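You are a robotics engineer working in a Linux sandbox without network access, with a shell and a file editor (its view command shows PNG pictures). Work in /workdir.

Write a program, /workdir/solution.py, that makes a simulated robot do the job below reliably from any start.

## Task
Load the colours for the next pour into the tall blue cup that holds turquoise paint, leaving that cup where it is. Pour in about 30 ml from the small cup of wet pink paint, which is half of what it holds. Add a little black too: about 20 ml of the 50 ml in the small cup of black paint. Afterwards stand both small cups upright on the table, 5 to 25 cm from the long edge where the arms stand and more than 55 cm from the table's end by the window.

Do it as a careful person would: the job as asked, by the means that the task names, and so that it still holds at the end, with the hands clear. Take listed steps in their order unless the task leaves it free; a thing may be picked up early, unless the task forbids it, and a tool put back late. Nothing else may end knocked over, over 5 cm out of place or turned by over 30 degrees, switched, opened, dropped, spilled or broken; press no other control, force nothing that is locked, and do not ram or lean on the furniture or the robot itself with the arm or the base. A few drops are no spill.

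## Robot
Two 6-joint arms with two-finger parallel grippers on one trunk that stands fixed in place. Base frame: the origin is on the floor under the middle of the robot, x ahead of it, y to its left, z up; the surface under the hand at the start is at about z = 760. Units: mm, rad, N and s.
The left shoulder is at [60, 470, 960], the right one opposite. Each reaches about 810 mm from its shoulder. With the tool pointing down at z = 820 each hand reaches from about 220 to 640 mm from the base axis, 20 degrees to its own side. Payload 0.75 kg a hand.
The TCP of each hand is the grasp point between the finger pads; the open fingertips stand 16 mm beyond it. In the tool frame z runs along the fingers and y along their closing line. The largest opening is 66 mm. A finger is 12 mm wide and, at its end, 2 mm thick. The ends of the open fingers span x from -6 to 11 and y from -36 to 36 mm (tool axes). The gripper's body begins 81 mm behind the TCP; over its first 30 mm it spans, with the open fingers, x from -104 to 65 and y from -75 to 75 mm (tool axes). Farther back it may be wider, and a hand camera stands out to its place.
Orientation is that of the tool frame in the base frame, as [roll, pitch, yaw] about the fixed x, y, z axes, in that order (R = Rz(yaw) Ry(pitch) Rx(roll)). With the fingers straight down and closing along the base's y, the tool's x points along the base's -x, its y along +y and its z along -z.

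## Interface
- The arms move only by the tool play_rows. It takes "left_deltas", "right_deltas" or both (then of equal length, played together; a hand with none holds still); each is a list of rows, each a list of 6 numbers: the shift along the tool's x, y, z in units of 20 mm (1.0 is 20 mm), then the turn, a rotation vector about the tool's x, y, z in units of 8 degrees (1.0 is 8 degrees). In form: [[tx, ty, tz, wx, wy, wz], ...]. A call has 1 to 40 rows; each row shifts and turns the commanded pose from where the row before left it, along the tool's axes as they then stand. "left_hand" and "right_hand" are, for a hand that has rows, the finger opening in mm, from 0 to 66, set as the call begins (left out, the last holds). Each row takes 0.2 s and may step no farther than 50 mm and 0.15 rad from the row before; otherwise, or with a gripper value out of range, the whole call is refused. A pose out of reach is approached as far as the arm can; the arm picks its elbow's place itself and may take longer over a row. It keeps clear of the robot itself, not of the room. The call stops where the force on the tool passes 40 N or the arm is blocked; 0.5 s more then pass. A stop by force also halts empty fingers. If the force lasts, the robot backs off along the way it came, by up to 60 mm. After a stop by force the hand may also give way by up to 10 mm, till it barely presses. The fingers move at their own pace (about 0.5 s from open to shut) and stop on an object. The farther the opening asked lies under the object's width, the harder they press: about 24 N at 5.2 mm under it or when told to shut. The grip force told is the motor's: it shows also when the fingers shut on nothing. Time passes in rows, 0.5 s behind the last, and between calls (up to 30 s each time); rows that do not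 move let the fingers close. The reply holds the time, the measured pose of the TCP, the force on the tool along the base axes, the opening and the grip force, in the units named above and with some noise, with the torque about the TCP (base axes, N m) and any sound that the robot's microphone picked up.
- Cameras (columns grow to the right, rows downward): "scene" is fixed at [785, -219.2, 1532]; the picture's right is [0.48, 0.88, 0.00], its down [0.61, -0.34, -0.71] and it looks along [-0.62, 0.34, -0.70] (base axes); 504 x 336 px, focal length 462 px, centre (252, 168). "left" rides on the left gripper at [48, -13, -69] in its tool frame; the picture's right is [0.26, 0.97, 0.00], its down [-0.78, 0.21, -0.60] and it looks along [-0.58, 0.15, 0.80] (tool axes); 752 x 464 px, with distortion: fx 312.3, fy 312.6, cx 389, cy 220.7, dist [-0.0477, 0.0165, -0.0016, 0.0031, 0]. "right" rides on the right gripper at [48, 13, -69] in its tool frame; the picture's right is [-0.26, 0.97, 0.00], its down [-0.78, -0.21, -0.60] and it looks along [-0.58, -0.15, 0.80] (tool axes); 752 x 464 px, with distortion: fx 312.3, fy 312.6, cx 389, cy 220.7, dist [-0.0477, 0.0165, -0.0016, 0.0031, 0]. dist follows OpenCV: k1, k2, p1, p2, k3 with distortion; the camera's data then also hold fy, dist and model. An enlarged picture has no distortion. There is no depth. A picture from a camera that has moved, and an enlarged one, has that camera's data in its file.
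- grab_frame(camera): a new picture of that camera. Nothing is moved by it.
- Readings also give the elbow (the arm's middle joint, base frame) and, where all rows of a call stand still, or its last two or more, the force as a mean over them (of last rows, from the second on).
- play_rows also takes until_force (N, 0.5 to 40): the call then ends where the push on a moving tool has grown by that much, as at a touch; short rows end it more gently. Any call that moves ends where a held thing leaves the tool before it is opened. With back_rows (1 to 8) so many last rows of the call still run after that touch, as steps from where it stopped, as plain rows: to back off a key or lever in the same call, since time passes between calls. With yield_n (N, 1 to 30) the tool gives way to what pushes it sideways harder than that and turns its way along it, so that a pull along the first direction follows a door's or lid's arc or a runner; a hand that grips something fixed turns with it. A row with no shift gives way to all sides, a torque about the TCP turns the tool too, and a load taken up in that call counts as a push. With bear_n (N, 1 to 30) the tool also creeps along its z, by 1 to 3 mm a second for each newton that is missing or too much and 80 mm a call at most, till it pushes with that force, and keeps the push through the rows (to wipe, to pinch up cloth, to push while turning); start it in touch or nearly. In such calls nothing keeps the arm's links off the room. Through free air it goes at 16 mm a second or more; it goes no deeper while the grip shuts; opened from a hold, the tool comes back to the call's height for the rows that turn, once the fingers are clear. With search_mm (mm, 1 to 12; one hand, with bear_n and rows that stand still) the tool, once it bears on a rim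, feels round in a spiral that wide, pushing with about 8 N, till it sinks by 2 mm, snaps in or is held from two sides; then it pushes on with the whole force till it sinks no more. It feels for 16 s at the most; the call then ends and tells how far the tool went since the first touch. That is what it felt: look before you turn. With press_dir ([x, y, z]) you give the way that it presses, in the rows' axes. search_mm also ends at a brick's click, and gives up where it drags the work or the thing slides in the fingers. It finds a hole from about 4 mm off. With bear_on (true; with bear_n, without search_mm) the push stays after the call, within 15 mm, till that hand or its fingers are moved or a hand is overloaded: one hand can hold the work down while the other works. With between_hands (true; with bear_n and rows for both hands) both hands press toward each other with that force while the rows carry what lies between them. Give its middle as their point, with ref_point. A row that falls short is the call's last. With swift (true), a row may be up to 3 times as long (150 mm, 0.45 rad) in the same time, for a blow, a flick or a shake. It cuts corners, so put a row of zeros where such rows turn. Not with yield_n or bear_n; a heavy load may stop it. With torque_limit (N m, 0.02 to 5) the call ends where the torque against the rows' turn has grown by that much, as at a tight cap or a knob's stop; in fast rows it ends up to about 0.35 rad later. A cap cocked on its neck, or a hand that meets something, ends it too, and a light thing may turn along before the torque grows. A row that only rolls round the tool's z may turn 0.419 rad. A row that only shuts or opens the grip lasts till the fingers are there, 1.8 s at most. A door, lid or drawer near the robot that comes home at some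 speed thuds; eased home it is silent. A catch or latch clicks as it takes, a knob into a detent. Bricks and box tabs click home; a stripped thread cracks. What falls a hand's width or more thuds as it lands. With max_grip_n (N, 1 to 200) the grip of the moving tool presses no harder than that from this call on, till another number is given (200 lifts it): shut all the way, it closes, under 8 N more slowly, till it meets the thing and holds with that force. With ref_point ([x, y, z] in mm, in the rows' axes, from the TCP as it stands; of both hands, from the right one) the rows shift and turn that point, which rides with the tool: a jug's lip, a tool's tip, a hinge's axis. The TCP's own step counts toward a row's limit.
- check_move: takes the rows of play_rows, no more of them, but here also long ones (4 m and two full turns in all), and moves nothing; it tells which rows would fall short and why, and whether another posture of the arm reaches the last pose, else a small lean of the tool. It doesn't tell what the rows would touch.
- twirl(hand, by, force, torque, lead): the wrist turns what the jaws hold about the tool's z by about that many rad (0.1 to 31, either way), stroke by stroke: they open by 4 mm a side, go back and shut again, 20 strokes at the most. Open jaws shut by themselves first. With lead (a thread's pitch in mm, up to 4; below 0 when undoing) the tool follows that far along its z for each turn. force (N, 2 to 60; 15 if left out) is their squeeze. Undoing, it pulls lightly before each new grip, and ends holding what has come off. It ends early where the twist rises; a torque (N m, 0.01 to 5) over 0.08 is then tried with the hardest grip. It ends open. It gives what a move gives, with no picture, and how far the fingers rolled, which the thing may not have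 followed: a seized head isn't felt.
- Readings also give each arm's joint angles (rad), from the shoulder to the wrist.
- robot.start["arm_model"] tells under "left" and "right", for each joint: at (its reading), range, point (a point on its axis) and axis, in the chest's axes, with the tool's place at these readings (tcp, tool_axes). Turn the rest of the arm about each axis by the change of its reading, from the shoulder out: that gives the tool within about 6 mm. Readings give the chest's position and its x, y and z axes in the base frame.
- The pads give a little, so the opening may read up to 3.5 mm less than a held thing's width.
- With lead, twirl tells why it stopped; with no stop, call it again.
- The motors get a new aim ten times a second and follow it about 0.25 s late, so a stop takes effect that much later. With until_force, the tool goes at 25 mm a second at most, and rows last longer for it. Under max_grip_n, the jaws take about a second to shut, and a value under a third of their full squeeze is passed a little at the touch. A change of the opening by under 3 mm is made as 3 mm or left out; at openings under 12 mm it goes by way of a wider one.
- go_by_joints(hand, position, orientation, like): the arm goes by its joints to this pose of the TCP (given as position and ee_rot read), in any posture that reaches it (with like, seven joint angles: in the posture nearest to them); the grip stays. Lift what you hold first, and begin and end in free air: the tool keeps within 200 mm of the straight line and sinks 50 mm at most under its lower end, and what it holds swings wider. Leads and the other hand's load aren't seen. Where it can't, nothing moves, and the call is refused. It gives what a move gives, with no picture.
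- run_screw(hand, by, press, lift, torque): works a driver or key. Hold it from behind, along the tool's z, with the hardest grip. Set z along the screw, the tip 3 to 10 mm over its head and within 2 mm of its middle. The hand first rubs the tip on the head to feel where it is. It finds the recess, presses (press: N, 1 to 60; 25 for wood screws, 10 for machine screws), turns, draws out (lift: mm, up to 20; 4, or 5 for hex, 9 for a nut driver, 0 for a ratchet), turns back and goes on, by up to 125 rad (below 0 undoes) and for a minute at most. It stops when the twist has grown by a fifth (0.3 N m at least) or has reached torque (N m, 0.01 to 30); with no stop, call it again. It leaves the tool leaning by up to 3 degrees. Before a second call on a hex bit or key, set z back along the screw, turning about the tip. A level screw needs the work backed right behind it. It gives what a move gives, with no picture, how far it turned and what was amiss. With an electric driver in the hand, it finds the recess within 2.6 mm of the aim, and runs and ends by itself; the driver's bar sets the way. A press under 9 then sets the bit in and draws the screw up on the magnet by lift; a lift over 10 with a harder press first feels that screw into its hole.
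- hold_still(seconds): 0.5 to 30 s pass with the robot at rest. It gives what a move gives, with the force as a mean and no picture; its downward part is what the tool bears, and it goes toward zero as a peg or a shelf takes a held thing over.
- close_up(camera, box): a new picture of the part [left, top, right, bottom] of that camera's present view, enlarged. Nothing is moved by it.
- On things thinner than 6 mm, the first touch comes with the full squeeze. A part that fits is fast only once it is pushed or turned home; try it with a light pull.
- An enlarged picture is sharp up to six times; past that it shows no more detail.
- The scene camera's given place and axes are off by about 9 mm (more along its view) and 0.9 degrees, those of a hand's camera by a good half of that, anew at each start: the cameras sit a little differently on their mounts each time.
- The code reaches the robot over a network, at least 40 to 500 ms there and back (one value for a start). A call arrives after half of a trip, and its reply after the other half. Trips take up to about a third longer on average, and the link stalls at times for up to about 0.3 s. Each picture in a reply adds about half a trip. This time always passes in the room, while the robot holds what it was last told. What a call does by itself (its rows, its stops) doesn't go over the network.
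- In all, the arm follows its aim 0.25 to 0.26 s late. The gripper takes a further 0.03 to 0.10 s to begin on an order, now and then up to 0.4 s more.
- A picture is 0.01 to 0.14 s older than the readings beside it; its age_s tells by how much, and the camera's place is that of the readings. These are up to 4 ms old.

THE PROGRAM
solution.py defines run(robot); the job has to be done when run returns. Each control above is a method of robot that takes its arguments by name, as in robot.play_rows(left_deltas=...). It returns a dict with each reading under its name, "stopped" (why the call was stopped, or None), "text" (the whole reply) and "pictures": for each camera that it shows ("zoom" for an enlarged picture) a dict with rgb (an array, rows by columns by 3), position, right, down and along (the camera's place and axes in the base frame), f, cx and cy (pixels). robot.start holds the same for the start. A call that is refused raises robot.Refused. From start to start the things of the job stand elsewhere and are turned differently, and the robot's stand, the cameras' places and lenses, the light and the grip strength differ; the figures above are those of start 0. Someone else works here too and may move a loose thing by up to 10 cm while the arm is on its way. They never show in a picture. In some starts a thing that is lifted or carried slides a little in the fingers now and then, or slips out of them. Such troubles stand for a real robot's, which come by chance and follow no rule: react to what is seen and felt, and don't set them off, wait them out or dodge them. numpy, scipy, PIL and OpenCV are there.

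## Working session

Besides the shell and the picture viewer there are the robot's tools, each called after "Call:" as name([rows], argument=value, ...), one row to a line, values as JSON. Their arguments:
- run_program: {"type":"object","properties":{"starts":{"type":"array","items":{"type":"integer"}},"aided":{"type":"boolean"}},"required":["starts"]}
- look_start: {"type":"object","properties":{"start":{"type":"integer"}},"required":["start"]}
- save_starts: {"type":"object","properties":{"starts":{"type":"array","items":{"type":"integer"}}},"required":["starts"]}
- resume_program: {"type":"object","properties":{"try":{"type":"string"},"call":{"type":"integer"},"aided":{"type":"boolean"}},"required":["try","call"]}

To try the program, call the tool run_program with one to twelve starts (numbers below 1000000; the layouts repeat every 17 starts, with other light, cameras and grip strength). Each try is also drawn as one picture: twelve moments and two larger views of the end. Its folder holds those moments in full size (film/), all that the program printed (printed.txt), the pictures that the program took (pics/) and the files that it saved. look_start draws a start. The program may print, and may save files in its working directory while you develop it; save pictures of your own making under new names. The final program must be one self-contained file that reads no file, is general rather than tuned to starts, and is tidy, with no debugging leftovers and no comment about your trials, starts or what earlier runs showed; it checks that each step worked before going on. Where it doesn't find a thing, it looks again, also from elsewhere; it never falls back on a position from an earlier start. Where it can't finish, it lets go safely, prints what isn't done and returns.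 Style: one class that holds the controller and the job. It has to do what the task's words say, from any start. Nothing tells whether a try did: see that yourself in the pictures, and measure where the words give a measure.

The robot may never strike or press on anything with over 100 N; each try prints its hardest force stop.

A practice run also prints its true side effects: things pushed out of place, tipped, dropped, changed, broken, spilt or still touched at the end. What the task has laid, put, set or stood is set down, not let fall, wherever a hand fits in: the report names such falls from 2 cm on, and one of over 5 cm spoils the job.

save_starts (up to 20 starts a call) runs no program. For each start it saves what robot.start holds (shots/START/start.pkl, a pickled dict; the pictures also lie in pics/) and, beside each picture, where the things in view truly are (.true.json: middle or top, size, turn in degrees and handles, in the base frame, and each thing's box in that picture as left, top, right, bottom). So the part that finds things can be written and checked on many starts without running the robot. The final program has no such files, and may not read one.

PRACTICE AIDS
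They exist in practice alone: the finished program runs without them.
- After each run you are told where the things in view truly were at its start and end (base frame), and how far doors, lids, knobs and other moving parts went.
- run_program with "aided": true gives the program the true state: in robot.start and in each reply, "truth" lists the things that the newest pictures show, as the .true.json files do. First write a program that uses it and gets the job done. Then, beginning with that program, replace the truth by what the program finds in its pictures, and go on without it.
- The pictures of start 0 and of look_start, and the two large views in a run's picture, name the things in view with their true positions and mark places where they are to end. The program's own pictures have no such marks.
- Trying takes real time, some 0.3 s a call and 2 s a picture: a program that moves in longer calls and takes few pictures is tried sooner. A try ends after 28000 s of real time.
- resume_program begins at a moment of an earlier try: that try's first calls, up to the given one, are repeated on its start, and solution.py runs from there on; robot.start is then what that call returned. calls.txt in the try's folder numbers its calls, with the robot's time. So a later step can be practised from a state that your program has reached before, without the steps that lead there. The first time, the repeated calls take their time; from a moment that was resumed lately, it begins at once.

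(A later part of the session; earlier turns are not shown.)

```bash
cd /workdir; wc dev/core.py; cat dev/core.py | sed -n 1,420p
```

```text
 1336  8521 73232 dev/core.py
"""Pours measured amounts of pink and black paint into the tall blue cup.

Each small cup is gripped from the side with the hand camera above it, so that the camera
sees the paint's edge on the cup's wall. That edge tells how much has been poured.
Lengths are in mm, angles in rad and amounts in ml, unless it says otherwise.
"""
import itertools
from types import SimpleNamespace

import cv2
import numpy as np
from scipy.ndimage import gaussian_filter
from scipy.optimize import brentq, least_squares
from scipy.spatial.transform import Rotation

UP = np.array([0.0, 0.0, 1.0])

# The job.
AMOUNTS = {"pink": 30.0, "black": 20.0}     # to pour, in this order
CLOSE_ENOUGH = 2.0
FROM_EDGE = (50.0, 250.0)                   # where the small cups are to stand
FROM_END = 550.0
ATTEMPTS = 12

# The things. A cup is its outer radius at the rim and at the foot, and its height.
TABLE_Z = 760.0
CUPS = {"blue": (44.0, 31.0, 110.0), "pink": (31.0, 21.0, 60.0),
        "white": (41.0, 28.0, 95.0), "black": (28.0, 19.0, 55.0)}
WALL, FLOOR = 0.6, 1.0

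# The robot. Joint angles have the right arm's signs.
UPPER_ARM, FOREARM, WRIST = 305.9, 300.0, 200.0
LEAN = 0.1958                               # of the upper arm at a reading of zero
STAND = np.array([[-220.0, -620.0, 770.0], [180.0, 620.0, 838.0]])    # corners of the plate under the arms
PARKED = np.array([220.0, 0.0, 150.0])      # from the shoulder
OPEN = 66.0
PAD_MIDDLE = 4.5                            # of the fingers along the tool's x
# How far a joint's command has to lead the joint before it moves down or up,
# and what each mm of the wrist's reach adds to that at the shoulder.
LEADS = np.array([[-4, -2, -16, -6, -3, -4], [4, 8, 2, 6, 5, 5]]) / 1000
LEADS_BY_REACH = np.outer([-0.092, -0.026], np.eye(6)[1]) / 1000

# Seeing.
SURE = 0.75                                 # the score from which a cup counts as found
SEEN = 0.4                                  # the share of a rim or of the paint's edge that has to show
STEADY = 15.0                               # how well the scene camera agrees with itself on a cup's place
NEAR = 35.0                                 # how well a hand's camera mostly agrees with it,
DISAGREEMENT = 52.0                         # and at worst
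SHADING = 4.0                               # pixels; what changes more slowly is no edge
NEARER = 0.007                              # what each mm nearer to the camera adds to a rim's score
LOOKOUT_Z = 1110.0
PANS = (0, 0.6, -0.6)                       # turns of a hand between pictures, as its fingers hide much
# The map of what stands on the table: its heights, and its cells along and across the table.
LAYERS = (0.0, 60.0, 125.0, 250.0)
MAP_CORNER, MAP_CELL, MAP_SHAPE = np.array([-900.0, -100.0]), 5.0, (360, 180)

# Gripping and carrying.
GRIP_FORCE = 10.0                           # N
SQUEEZED = 0.024                            # how oval that makes a cup
GRIP_DEPTH = 21.0                           # of the pads under the rim
GRIP_PAST_MIDDLE = 2.0
GRIP_SLOPES = (52, 46, 58)                  # of the fingers under the level, in degrees; the first is the best
YAWS = np.radians(np.arange(-180, 180, 5))
CARRY_HEIGHT = 150.0                        # of a cup's foot over the table
# The open hand's way to a cup, from where it grips: forward, sideways, up.
STAGES = np.array([[-15, 0, 270], [-15, 0, 150], [-20, 0, 56], [-38, 0, 44], [-38, 0, 4], [0, 0, 0]], float)
HIGH, LOW, OVER, BACK, BEHIND, AROUND = range(len(STAGES))

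# Pouring.
PEEK_BEARINGS = np.radians([-60, 60])       # where a hand's camera sees past the held cup
PEEK_DISTANCE = 110.0
POUR_SIDES = np.radians(np.arange(-45, 46, 15))    # of the lip, from straight ahead of the fingers
TILTS = np.radians([0, 10, 20, 30, 38, 46, 54, 62, 68])
LIP_PAST_MIDDLE = 3.0                       # of the blue cup
POUR_GAP = 20.0                             # between the blue rim and what is over it
TIGHT = 0.2                                 # a cup is first put elsewhere if pouring has less ease than this
CAUTION = np.radians(4)                     # held back from the tilt while a cup's true lean isn't known
WET_ARC = np.radians(140)                   # of a cup's wall after pouring
DOMED = 0.1                                 # the share that unsettled pink paint holds above its edge
ROUNDS = 8


class PaintLoader:
    """Controller and job. A step that didn't work raises RuntimeError."""

    def __init__(self, robot):
        self.robot = robot
        self.state = dict(robot.start)
        chest = np.array(self.state["chest position"])
        model = self.state["arm_model"]
        self.shoulder = {hand: chest + model[hand]["point"][1] for hand in model}
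        self.limits = np.array(model["right"]["range"])[[0, 1, 3, 4, 5, 6]].T
        self.command = {hand: self.reading(hand) for hand in model}
        self.level = {hand: np.eye(3) for hand in model}      # turns a hand's reading into its true axes
        self.mount = {hand: np.zeros(3) for hand in model}    # its camera's true place less the told one
        self.mount_sure = dict.fromkeys(model, 0.5)
        self.shift = np.zeros(3)    # brings what the scene camera sees to where the hands find it
        self.rims = {}              # cup: the middle of its rim
        self.sighted = {}           # cup: where the scene camera last saw that, without the shift
        self.table = None           # its long edge, and the place of its end along that
        self.clutter = []           # heights, each with a map of the distance to things that tall
        self.grip = None            # which hand works on which cup, and how it holds it
        self.wet_side = {}          # cup: the angle at which its paint has run out
        self.held_at_first = dict.fromkeys(AMOUNTS, 0.0)
        self.poured = dict.fromkeys(AMOUNTS, 0.0)

    # ------------------------------------------------------------------ geometry

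    @staticmethod
    def turn(axis, angle):
        """Rotation matrices about the base's x (0), y (1) or z (2)."""
        angle = np.asarray(angle, float)
        vector = angle.reshape(-1, 1) * np.eye(3)[axis]
        return Rotation.from_rotvec(vector).as_matrix().reshape(angle.shape + (3, 3))

    @staticmethod
    def heading(angle):
        angle = np.asarray(angle, float)
        return np.stack([np.cos(angle), np.sin(angle), np.zeros_like(angle)], -1)

    @staticmethod
    def yaw_of(frame):
        return np.arctan2(frame[1, 0], frame[0, 0])

    @staticmethod
    def wrap(angle):
        return (angle + np.pi) % (2 * np.pi) - np.pi

    @staticmethod
    def unit(vector):
        return vector / (np.linalg.norm(vector, axis=-1, keepdims=True) + 1e-12)

    @staticmethod
    def grid(*axes):
        return np.stack(np.meshgrid(*axes, indexing="ij"), -1).reshape(-1, len(axes))

    def onto(self, a, b):
        """The smallest rotation that takes direction a to direction b."""
        cross = np.cross(a, b)
        angle = np.arctan2(np.linalg.norm(cross), a @ b)
        return Rotation.from_rotvec(self.unit(cross) * angle).as_matrix()

    def inverse(self, hand, places, axes, branch):
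        """Joint angles for tool poses; branch is the sign of the wrist's bend."""
        reach = places - WRIST * axes[..., 2] - self.shoulder[hand]
        span = np.linalg.norm(reach, axis=-1)
        swing = np.arctan2(reach[..., 1], reach[..., 0])
        bend = np.arccos(np.clip((span**2 - UPPER_ARM**2 - FOREARM**2) / (2 * UPPER_ARM * FOREARM), -1, 1))
        lean = (np.arctan2(np.hypot(reach[..., 0], reach[..., 1]), reach[..., 2])
                - np.arctan2(FOREARM * np.sin(bend), UPPER_ARM + FOREARM * np.cos(bend)))
        rest = np.swapaxes(self.turn(2, swing) @ self.turn(1, lean + bend), -1, -2) @ axes
        return np.stack([swing, lean - LEAN, bend + LEAN,
                         np.arctan2(branch * rest[..., 1, 2], branch * rest[..., 0, 2]),
                         branch * np.arccos(np.clip(rest[..., 2, 2], -1, 1)),
                         np.arctan2(branch * rest[..., 2, 1], -branch * rest[..., 2, 0])], -1)

    def forward(self, hand, q):
        """TCP, tool axes and elbow for joint angles."""
        swing = self.turn(2, q[..., 0])
        elbow = self.shoulder[hand] + UPPER_ARM * (swing @ self.turn(1, q[..., 1] + LEAN))[..., 2]
        forearm = swing @ self.turn(1, q[..., 1] + q[..., 2])
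        axes = forearm @ self.turn(2, q[..., 3]) @ self.turn(1, q[..., 4]) @ self.turn(2, q[..., 5])
        return elbow + FOREARM * forearm[..., 2] + WRIST * axes[..., 2], axes, elbow

    @staticmethod
    def bore(kind, depth):
        """Inner radius of a cup at a depth under its rim."""
        top, foot, height = CUPS[kind]
        return top - WALL - (top - foot) * depth / height

    def volume(self, kind, depth, tilt=0.0):
        """Millilitres in a cup whose axis meets the paint's surface that far under the rim."""
        bottom = CUPS[kind][2] - FLOOR
        layers = (np.arange(200) + 0.5) * bottom / 200
        radius = self.bore(kind, layers)
        dry = np.clip((depth - layers) / np.tan(max(tilt, 0.02)) / radius, -1, 1)
        return np.mean(radius**2 * (np.arccos(dry) - dry * np.sqrt(1 - dry**2))) * bottom / 1000

    def tilt_keeping(self, kind, millilitres):
        """The tilt at which so much paint stays behind the lip."""
        lip = self.bore(kind, 0)
        return brentq(lambda tilt: self.volume(kind, lip * np.tan(tilt), tilt) - np.clip(millilitres, 3, 85), 0.03, 1.5)

    # ------------------------------------------------------------------ the arms

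    def act(self, name, **arguments):
        try:
            reply = getattr(self.robot, name)(**arguments)
        except self.robot.Refused as refusal:
            raise RuntimeError(f"{name} was refused: {refusal}") from None
        self.state.update(reply)
        return reply

    def reading(self, hand):
        return (np.array(self.state[hand + "_position"], float),
                Rotation.from_euler("xyz", self.state[hand + "_ee_rot"]).as_matrix())

    def pose(self, hand):
        place, axes = self.reading(hand)
        return place, self.level[hand] @ axes

    def branch(self, hand):
        return 1 if self.state[hand + "_joint angles"][5] >= 0 else -1

    @staticmethod
    def rows(start, places, axes):
        """The steps of play_rows that lead from a pose through these poses."""
        places = np.concatenate([start[0][None], places])
        axes = np.concatenate([start[1][None], axes])
        back = np.swapaxes(axes[:-1], 1, 2)
        shifts = (back @ np.diff(places, axis=0)[..., None])[..., 0]
        turns = np.degrees(Rotation.from_matrix(back @ axes[1:]).as_rotvec())
        return np.hstack([shifts / 20, turns / 8]).tolist()

    def play(self, hand, rows, **options):
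        for first in range(0, len(rows), 40):
            reply = self.act("play_rows", **{hand + "_deltas": rows[first:first + 40]}, **options)
            if reply["stopped"] or "out of reach" in reply["text"]:
                self.command[hand] = self.reading(hand)
                raise RuntimeError(f"the {hand} hand didn't get there: {reply['stopped'] or 'out of reach'}")

    def follow(self, hand, places, axes, speed=100.0, spin=25.0):
        """Moves through poses at so many mm and degrees a second, leading each joint by its friction."""
        here = self.reading(hand)
        places = np.concatenate([here[0][None], np.reshape(places, (-1, 3))])
        axes = np.concatenate([here[1][None], self.level[hand].T @ np.reshape(axes, (-1, 3, 3))])
        turns = Rotation.from_matrix(np.swapaxes(axes[:-1], 1, 2) @ axes[1:]).as_rotvec()
        seconds = np.maximum(np.linalg.norm(np.diff(places, axis=0), axis=1) / speed,
                             np.degrees(np.linalg.norm(turns, axis=1)) / spin)
        seconds = np.concatenate([[0], np.cumsum(seconds + 1e-6)])
        count = int(np.ceil(seconds[-1] / 0.2)) + 1
        pace = np.minimum(np.minimum(np.arange(count), np.arange(count)[::-1]) + 1, 2)
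        at = np.interp(np.cumsum(pace) / pace.sum() * seconds[-1], seconds, np.arange(len(seconds)))
        leg = np.minimum(at.astype(int), len(turns) - 1)
        part = (at - leg)[:, None]
        branch = self.branch(hand)
        wanted = self.inverse(hand, places[leg] + part * (places[leg + 1] - places[leg]),
                              axes[leg] @ Rotation.from_rotvec(part * turns[leg]).as_matrix(), branch)
        before = self.inverse(hand, *here, branch)
        lead = np.clip(self.inverse(hand, *self.command[hand], branch) - before, -0.08, 0.08)
        commands = []
        for q in wanted:
            down, up = LEADS + LEADS_BY_REACH * (UPPER_ARM * np.sin(q[1] + LEAN) + FOREARM * np.sin(q[1] + q[2]))
            needed = np.where(q > before, np.maximum(lead, up), np.minimum(lead, down))
            lead = lead + (needed - lead) * np.minimum(np.abs(q - before) / 0.004, 0.7)
            commands.append(q + lead)
            before = q
        places, axes, _ = self.forward(hand, np.array(commands))
        rows = self.rows(self.command[hand], places, axes)
        self.command[hand] = (places[-1], axes[-1])
        self.play(hand, rows)

    def settle(self, hand, place, axes, within=3.0, tries=2):
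        """Corrects what the soft joints have left over."""
        for _ in range(tries):
            here, facing = self.pose(hand)
            off = Rotation.from_matrix(facing.T @ axes).magnitude()
            if np.linalg.norm(here - place) < within and off < 0.01 * within:
                return
            self.follow(hand, place, axes, speed=40.0)

    def swing(self, hand, place, axes, branch=1, detour=True):
        """Takes an empty hand to a pose high over the table, in any posture."""
        self.level[hand] = np.eye(3)
        q = self.inverse(hand, place, axes, branch) * ([-1, 1, 1, -1, 1, -1] if hand == "left" else 1)
        try:
            reply = self.act("go_by_joints", hand=hand, position=place.tolist(), like=np.insert(q, 2, 0).tolist(),
                             orientation=Rotation.from_matrix(axes).as_euler("xyz").tolist())
        except RuntimeError:
            if not detour:
                raise
            angles = [self.inverse(hand, *pose, 1)[0] for pose in (self.reading(hand), (place, axes))]
            midway = self.turn(2, np.mean(angles))
            self.swing(hand, self.shoulder[hand] + midway @ PARKED, midway @ self.turn(1, np.pi), detour=False)
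            return self.swing(hand, place, axes, branch, detour=False)
        self.command[hand] = self.reading(hand) if reply["stopped"] else (place, axes)
        if reply["stopped"]:
            raise RuntimeError(f"the {hand} arm was stopped: {reply['stopped']}")

    def park(self, hand):
        place, axes = self.shoulder[hand] + PARKED, self.turn(1, np.pi)
        if np.linalg.norm(self.pose(hand)[0] - place) > 30:
            self.swing(hand, place, axes)

    def make_way(self, hand):
        for other in set(self.shoulder) - {hand}:
            self.park(other)

    def fingers(self, hand, opening, rows=4):
        self.play(hand, [[0.0] * 6] * rows, **{hand + "_hand": float(opening)}, max_grip_n=GRIP_FORCE)

    def wait(self, seconds):
        self.act("hold_still", seconds=float(seconds))

    # ------------------------------------------------------------------ pictures

    def view(self, picture, camera):
        """A picture with its camera, put where that has been found to be."""
        u, _, v = np.linalg.svd([picture["right"], picture["down"], picture["along"]])
        view = SimpleNamespace(image=np.asarray(picture["rgb"], np.float32), lens=picture.get("dist"),
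                               focal=np.array([picture["f"], picture.get("fy", picture["f"])]),
                               centre=np.array([picture["cx"], picture["cy"]]) - 0.5,
                               place=np.array(picture["position"], float), axes=u @ v)
        if camera == "scene":
            view.place += self.shift
        else:
            place, axes = self.reading(camera)
            offset = view.place - place + axes @ self.mount[camera]
            view.place = place + self.level[camera] @ offset
            view.axes = view.axes @ self.level[camera].T
        return view

    def look(self, camera):
        picture = self.act("grab_frame", camera=camera)["pictures"][camera]
        if camera != "scene" and self.mount_sure[camera] < 0.95 and self.state[camera + "_width"] > OPEN - 1:
            self.find_mount(camera, self.view(picture, camera))
        return self.view(picture, camera)

    def enlarge(self, camera, view, around, radius):
        """A closer picture of a ring that a view shows."""
        pixels = self.project(view, self.ring(around, radius))
        box = np.clip([pixels.min(0), pixels.max(0)], 0, view.image.shape[1::-1])
        reply = self.act("close_up", camera=camera, box=box.astype(int).ravel().tolist())
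        return self.view(reply["pictures"]["zoom"], camera)

    def find_mount(self, hand, view):
        """Finds where a hand's camera truly sits from the outline of the open fingertips."""
        tip = np.array([[-0.7, 33, 16], [9.3, 33, 16], [9.3, 34.6, 16]])
        ends = np.array([[tip[0], [-5.5, 33, -9]], tip[:2], [tip[2], [14.35, 45.4, -9]]])
        ends = np.concatenate([ends, ends * [1, -1, 1]])
        place, axes = self.pose(hand)
        outline = place + np.linspace(ends[:, 0], ends[:, 1], 14, axis=1)[:, 1:-1] @ axes.T
        pixels = self.project(view, outline)
        out = self.unit(pixels[:, -1] - pixels[:, 0])[:, ::-1] * [1, -1]
        middles = np.repeat(pixels.reshape(2, -1, 2).mean(1), 3, 0)
        out = np.repeat(out * np.sign((out * (pixels.mean(1) - middles)).sum(1))[:, None], 12, 0)
        light, offset = self.blur(view.image.max(-1), 1.0), np.zeros(3)
        for span, step, apart in ((12, 1.0, 3.0), (1.5, 0.25, 1.2)):
            offsets = offset + self.grid(*[np.arange(-span, span + 0.01, step)] * 3)
            pixels = self.project(view, outline.reshape(-1, 3) - offsets[:, None])
            outer, inner = self.sample(light, pixels + apart * out), self.sample(light, pixels - apart * out)
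            contrast = np.clip((outer - inner) / (outer + inner + 10), -0.2, 0.5)
            best = contrast.mean(1).argmax()
            offset, sure = offsets[best], np.mean(contrast[best] > 0.08)
        if sure > self.mount_sure[hand]:
            self.mount[hand], self.mount_sure[hand] = self.mount[hand] + offset @ axes, sure

    @staticmethod
    def project(view, points):
        local = (points - view.place) @ view.axes.T
        x, y = np.moveaxis(local[..., :2] / np.maximum(local[..., 2:], 1e-3), -1, 0)
        if view.lens is not None:
            k1, k2, p1, p2, k3 = view.lens
            r = np.minimum(x * x + y * y, 4)
            x, y = x * k + 2 * p1 * x * y + p2 * (r + 2 * x * x), y * k + p1 * (r + 2 * y * y) + 2 * p2 * x * y
        return np.clip(view.centre + view.focal * np.stack([x, y], -1), -1e4, 1e4)

    @staticmethod
    def within(view, pixels, margin=2):
        return ((pixels > margin) & (pixels < np.array(view.image.shape[1::-1]) - 1 - margin)).all(-1)

    @staticmethod
    def lookup(image, pixels):
        index = np.rint(pixels).astype(int)
        return image[np.clip(index[..., 1], 0, image.shape[0] - 1), np.clip(index[..., 0], 0, image.shape[1] - 1)]

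    @staticmethod
    def sample(image, pixels):
        return cv2.remap(image, pixels.astype(np.float32), None, cv2.INTER_LINEAR, borderMode=cv2.BORDER_REPLICATE)

    @staticmethod
    def blur(image, sigma):
        return cv2.GaussianBlur(image, (0, 0), sigma)

    def ring(self, centres, radius, count=32):
        return np.asarray(centres)[..., None, :] + radius * self.heading(np.arange(count) * 2 * np.pi / count)

    def normals(self, loop):
        return self.unit(np.roll(loop, -1, -2) - np.roll(loop, 1, -2))[..., ::-1] * [1, -1]

    def edge_field(self, view, sigma, floor=2.0):
        """The direction of the picture's edges as a doubled angle, of length near 1 where they are clear."""
        smooth = self.blur(view.image, max(0.6, sigma / 2))
        gx, gy = cv2.Sobel(smooth, -1, 1, 0) / 8, cv2.Sobel(smooth, -1, 0, 1) / 8
        tensor = self.blur(np.stack([gx * gx - gy * gy, 2 * gx * gy, gx * gx + gy * gy], -1).mean(2), sigma)
        return tensor[..., :2] / (tensor[..., 2:] + floor**2)

    def loop_score(self, view, field, loops):
        """How well each point of closed curves lies along an edge."""
        pixels = self.project(view, loops)
        nx, ny = np.moveaxis(self.normals(pixels), -1, 0)
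        edge = self.lookup(field, pixels)
        return (edge[..., 0] * (nx * nx - ny * ny) + edge[..., 1] * 2 * nx * ny) * self.within(view, pixels)

    def edges_near(self, view, image, loop, reach):
        """The strongest edge across each point of a closed curve: its pixel, normal and weight.

        In an image of one channel only edges count that are brighter inside the curve.
        """
        pixels = self.project(view, loop)
        normals = self.normals(pixels)[:, None]
        steps = np.linspace(-reach, reach, 41)
        across = pixels[:, None] + normals * steps[:, None]
        along = normals[..., ::-1] * [1, -1]
        change = sum(self.sample(image, across + normals / 2 + k * along)
                     - self.sample(image, across - normals / 2 + k * along) for k in (-2, 0, 2)) / 3
        strength = change if image.ndim == 2 else np.sqrt((change**2).mean(-1))
        best = (strength * np.exp(-0.5 * (steps / reach)**2)).argmax(1)
        each = np.arange(len(best))
        weight = np.clip(strength[each, best] / 3 - 0.3, 0, 1) * (best > 0) * (best < 40)
        return across[each, best], normals[:, 0], weight * self.within(view, pixels, reach)

    def fit_loops(self, view, images, loops, start, slack, reaches, first=None, usable=None):
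        """Fits closed curves to the edges of an image each.

        Returns their parameters and, for each curve, the share of its visible part that lies on an edge.
        """
        values, curves = start, first or loops(start)
        for reach in reaches:
```

```bash
cd /workdir; cat dev/harness.py; cat solution.py; ls runs | tail -20
```

```text
import sys,glob,pickle,json;sys.path.insert(0,'/workdir/dev')
import numpy as np,cv2
from core import *
from exp import Log,load
NAMES={'pink':'used cup with dried pink paint','black':'small paint cup','blue':'blue rinsing cup','white':'white mixing cup'}
def note(T,r):
    for t in r.get('truth',[]): T[t['name']]=t
def true_rim(T,k):
    return np.array(T[NAMES[k]]['centre'],float)+UP*CUPS[k][2]/2
def true_table(T):
    e=T['table front edge'];a=np.radians(e['yaw']+90);n=np.array([np.cos(a),np.sin(a),0]);t=np.cross(UP,n)
    return SimpleNamespace(origin=np.array(e['top'])-135*n-1150*t,axes=np.array([t,n]),end=0.)
def with_pics(run):
    """log entries with rgb restored"""
    run=glob.glob(f'/workdir/runs/{run}*')[0] if not run.startswith('/') else run
    L=load(run);fs=[f for f in sorted(glob.glob(run+'/pics/*.png')) if not f.split('/')[-1].startswith('000')];i=0
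    for n,name,kw,d in L:
        for c,p in d['pictures'].items():
            if n==0: f=f'{run}/pics/000_{c}.png'
            else: f=fs[i];i+=1;assert f.endswith(c+'.png'),(f,c)
            p['rgb']=cv2.imread(f)[...,::-1].copy();p['file']=f
        if not d['pictures']: del d['pictures']
    return L
def draw(j,v,curves,k=1):
    im=cv2.resize(np.ascontiguousarray(np.clip(v.image[...,::-1],0,255).astype(np.uint8)),None,fx=k,fy=k,interpolation=cv2.INTER_CUBIC)
    for X,col in curves:
        for u in j.project(v,X).reshape(-1,2):
            cv2.circle(im,tuple(int(x) for x in (u+.5)*k),1,col,-1)
    return im
def montage(ims,cols,w,path='/workdir/tmp/a.png',labels=None):
    hh=max(int(w*i.shape[0]/i.shape[1]) for i in ims);o=[]
    for n,im in enumerate(ims):
        if im.ndim==2: im=np.dstack([im]*3)
        im=cv2.resize(im,(w,int(w*im.shape[0]/im.shape[1])),interpolation=cv2.INTER_AREA);t=np.zeros((hh,w,3),np.uint8);t[:len(im)]=im
        cv2.putText(t,str(labels[n] if labels else n),(4,18),0,.6,(0,255,255),2);o.append(t)
    while len(o)%cols:o.append(o[0]*0)
    cv2.imwrite(path,np.vstack([np.hstack(o[i:i+cols]) for i in range(0,len(o),cols)]))
def fmt(w):
    if isinstance(w,(float,np.floating)): return '%.2f'%w
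    if isinstance(w,np.ndarray): return np.array2string(w,precision=2 if np.abs(w).max()<2 else 1,suppress_small=True)
    return str(w)
class Dev(PaintLoader):
    def __init__(s,robot):
        s.T={};note(s.T,robot.start);super().__init__(Log(robot))
    def act(s,name,**kw):
        r=super().act(name,**kw);note(s.T,r);return r
    def log(s,*w): print(s.robot.n,s.state['clock'],*[fmt(x) for x in w],file=open('log.txt','a'))
    def truth(s,k):
        t=s.T.get(NAMES[k]);return (np.array(t['centre']),t['tilt']) if t else None
    def read_cup(s,view,kind,rim,frame,span,*a):
        c=super().read_cup(view,kind,rim,frame,span,*a);t=s.truth(kind)
        pickle.dump((s.robot.n,SimpleNamespace(**{**vars(view),'image':view.image.astype(np.uint8)}),kind,rim,frame,span,span<5,t),open('cups.pkl','ab'))
        s.log('standing' if span<5 else 'held',*(['NOT SEEN'] if c is None else ['ml %.1f sure %.2f'%(c.paint,c.sure),'moved',(c.rim-rim)@frame]));return c
    def plan_next(s,kind):
        p,pours=super().plan_next(kind);s.log('plan',kind,pours,p.grip.hand,p.grip.branch,p.ease,np.degrees([p.yaw,p.goal_yaw,p.side]));return p,pours
    def spot(s,view,kind,around,span):
        r=super().spot(view,kind,around,span)
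        if span in (130,140,150): s.log({130:'low',140:'scene',150:'high'}[span],kind,r[0],r[1]-around)
        return r
    def blue_beside(s,g,v):
        b=super().blue_beside(g,v);s.log('blue',None if b is None else b-s.rims['blue'],*(['err',b-true_rim(s.T,'blue')] if b is not None and s.truth('blue') else []));return b
    def wait(s,sec):
        super().wait(sec)
        if sec==2:
            g=s.grip;s.look(g.hand);rim,fr=s.held(g);t=s.truth(g.kind)
            s.log('tilt - read %.1f'%np.degrees(np.arccos(fr[2,2])),'true',t and t[1],*(['off blue',(rim-fr[:,2]*CUPS[g.kind][2]/2-t[0])-(s.rims['blue']-true_rim(s.T,'blue'))] if t else []))
    def note(s,kind,rim):
        super().note(kind,rim);s.log('shift',s.shift)
    def report(s):
        super().report()
        if s.clutter: s.log('final',*[s.on_table(s.rims[k])-[s.table.end,0] for k in AMOUNTS if k in s.rims])
class Fake(Dev):
    """rehearses troubles: wrong beliefs about places, and a cup let go low over the table"""
    def __init__(s,robot):
        super().__init__(robot);s.rng=np.random.default_rng(int(abs(robot.start['left_position'][0]*1000+robot.start['right_position'][1]*77)));s.did=set();s.blind=False
    def once(s,key):
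        new=key not in s.did;s.did.add(key);return new
    def jolt(s,kind):
        d=s.rng.uniform(40,100)*s.heading(s.rng.uniform(0,6.28));s.rims[kind]=s.rims[kind]+d;s.sighted[kind]=s.sighted.get(kind,s.rims[kind]-d-s.shift)+d;s.log('JOLT',kind,d)
    def notice_moves(s): return {} if s.blind else super().notice_moves()
    def hover(s,kind):
        if s.once('h'+kind): s.jolt(kind);s.blind=True
        try: return super().hover(kind)
        finally: s.blind=False
    def find_blue(s,g):
        if s.once('b'+g.kind): s.jolt('blue');s.blind=True
        try: return super().find_blue(g)
        finally: s.blind=False
    def measure(s,g):
        if g.kind=='pink' and s.once('drop'):
            s.follow(g.hand,*s.holding(g,g.home+4*UP,s.turn(2,g.yaw)),speed=20.)
            s.log('DROP');s.fingers(g.hand,OPEN);s.follow(g.hand,*s.holding(g,g.home+70*UP-20*s.heading(g.yaw),s.turn(2,g.yaw)),speed=40.);s.fingers(g.hand,0,7)
        return super().measure(g)
def items(f):
    f=open(f,'rb')
    while True:
        try: yield pickle.load(f)
        except EOFError: return
class Spill(Dev):
    """calibration: one colour is poured beside the blue cup, so that the report tells the amount"""
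    def tip(s,g,plan,begins,tilt):
        if g.kind!='pink': return super().tip(g,plan,begins,tilt)
        b=s.rims['blue'].copy();s.rims['blue']=b-105*s.heading(plan.goal_yaw+plan.side)
        try: return super().tip(g,plan,begins,tilt)
        finally: s.rims['blue']=b
import sys;sys.path.insert(0,'/workdir/dev')
import harness,core
def run(robot):
    harness.Fake(robot).work()
016_start0
016_start46
016_start47
016_start48
016_start49
016_start50
017_start1
017_start10
017_start13
017_start16
017_start5
017_start8
018_start12
018_start15
018_start16
018_start2
018_start5
018_start6
018_start7
018_start9
```

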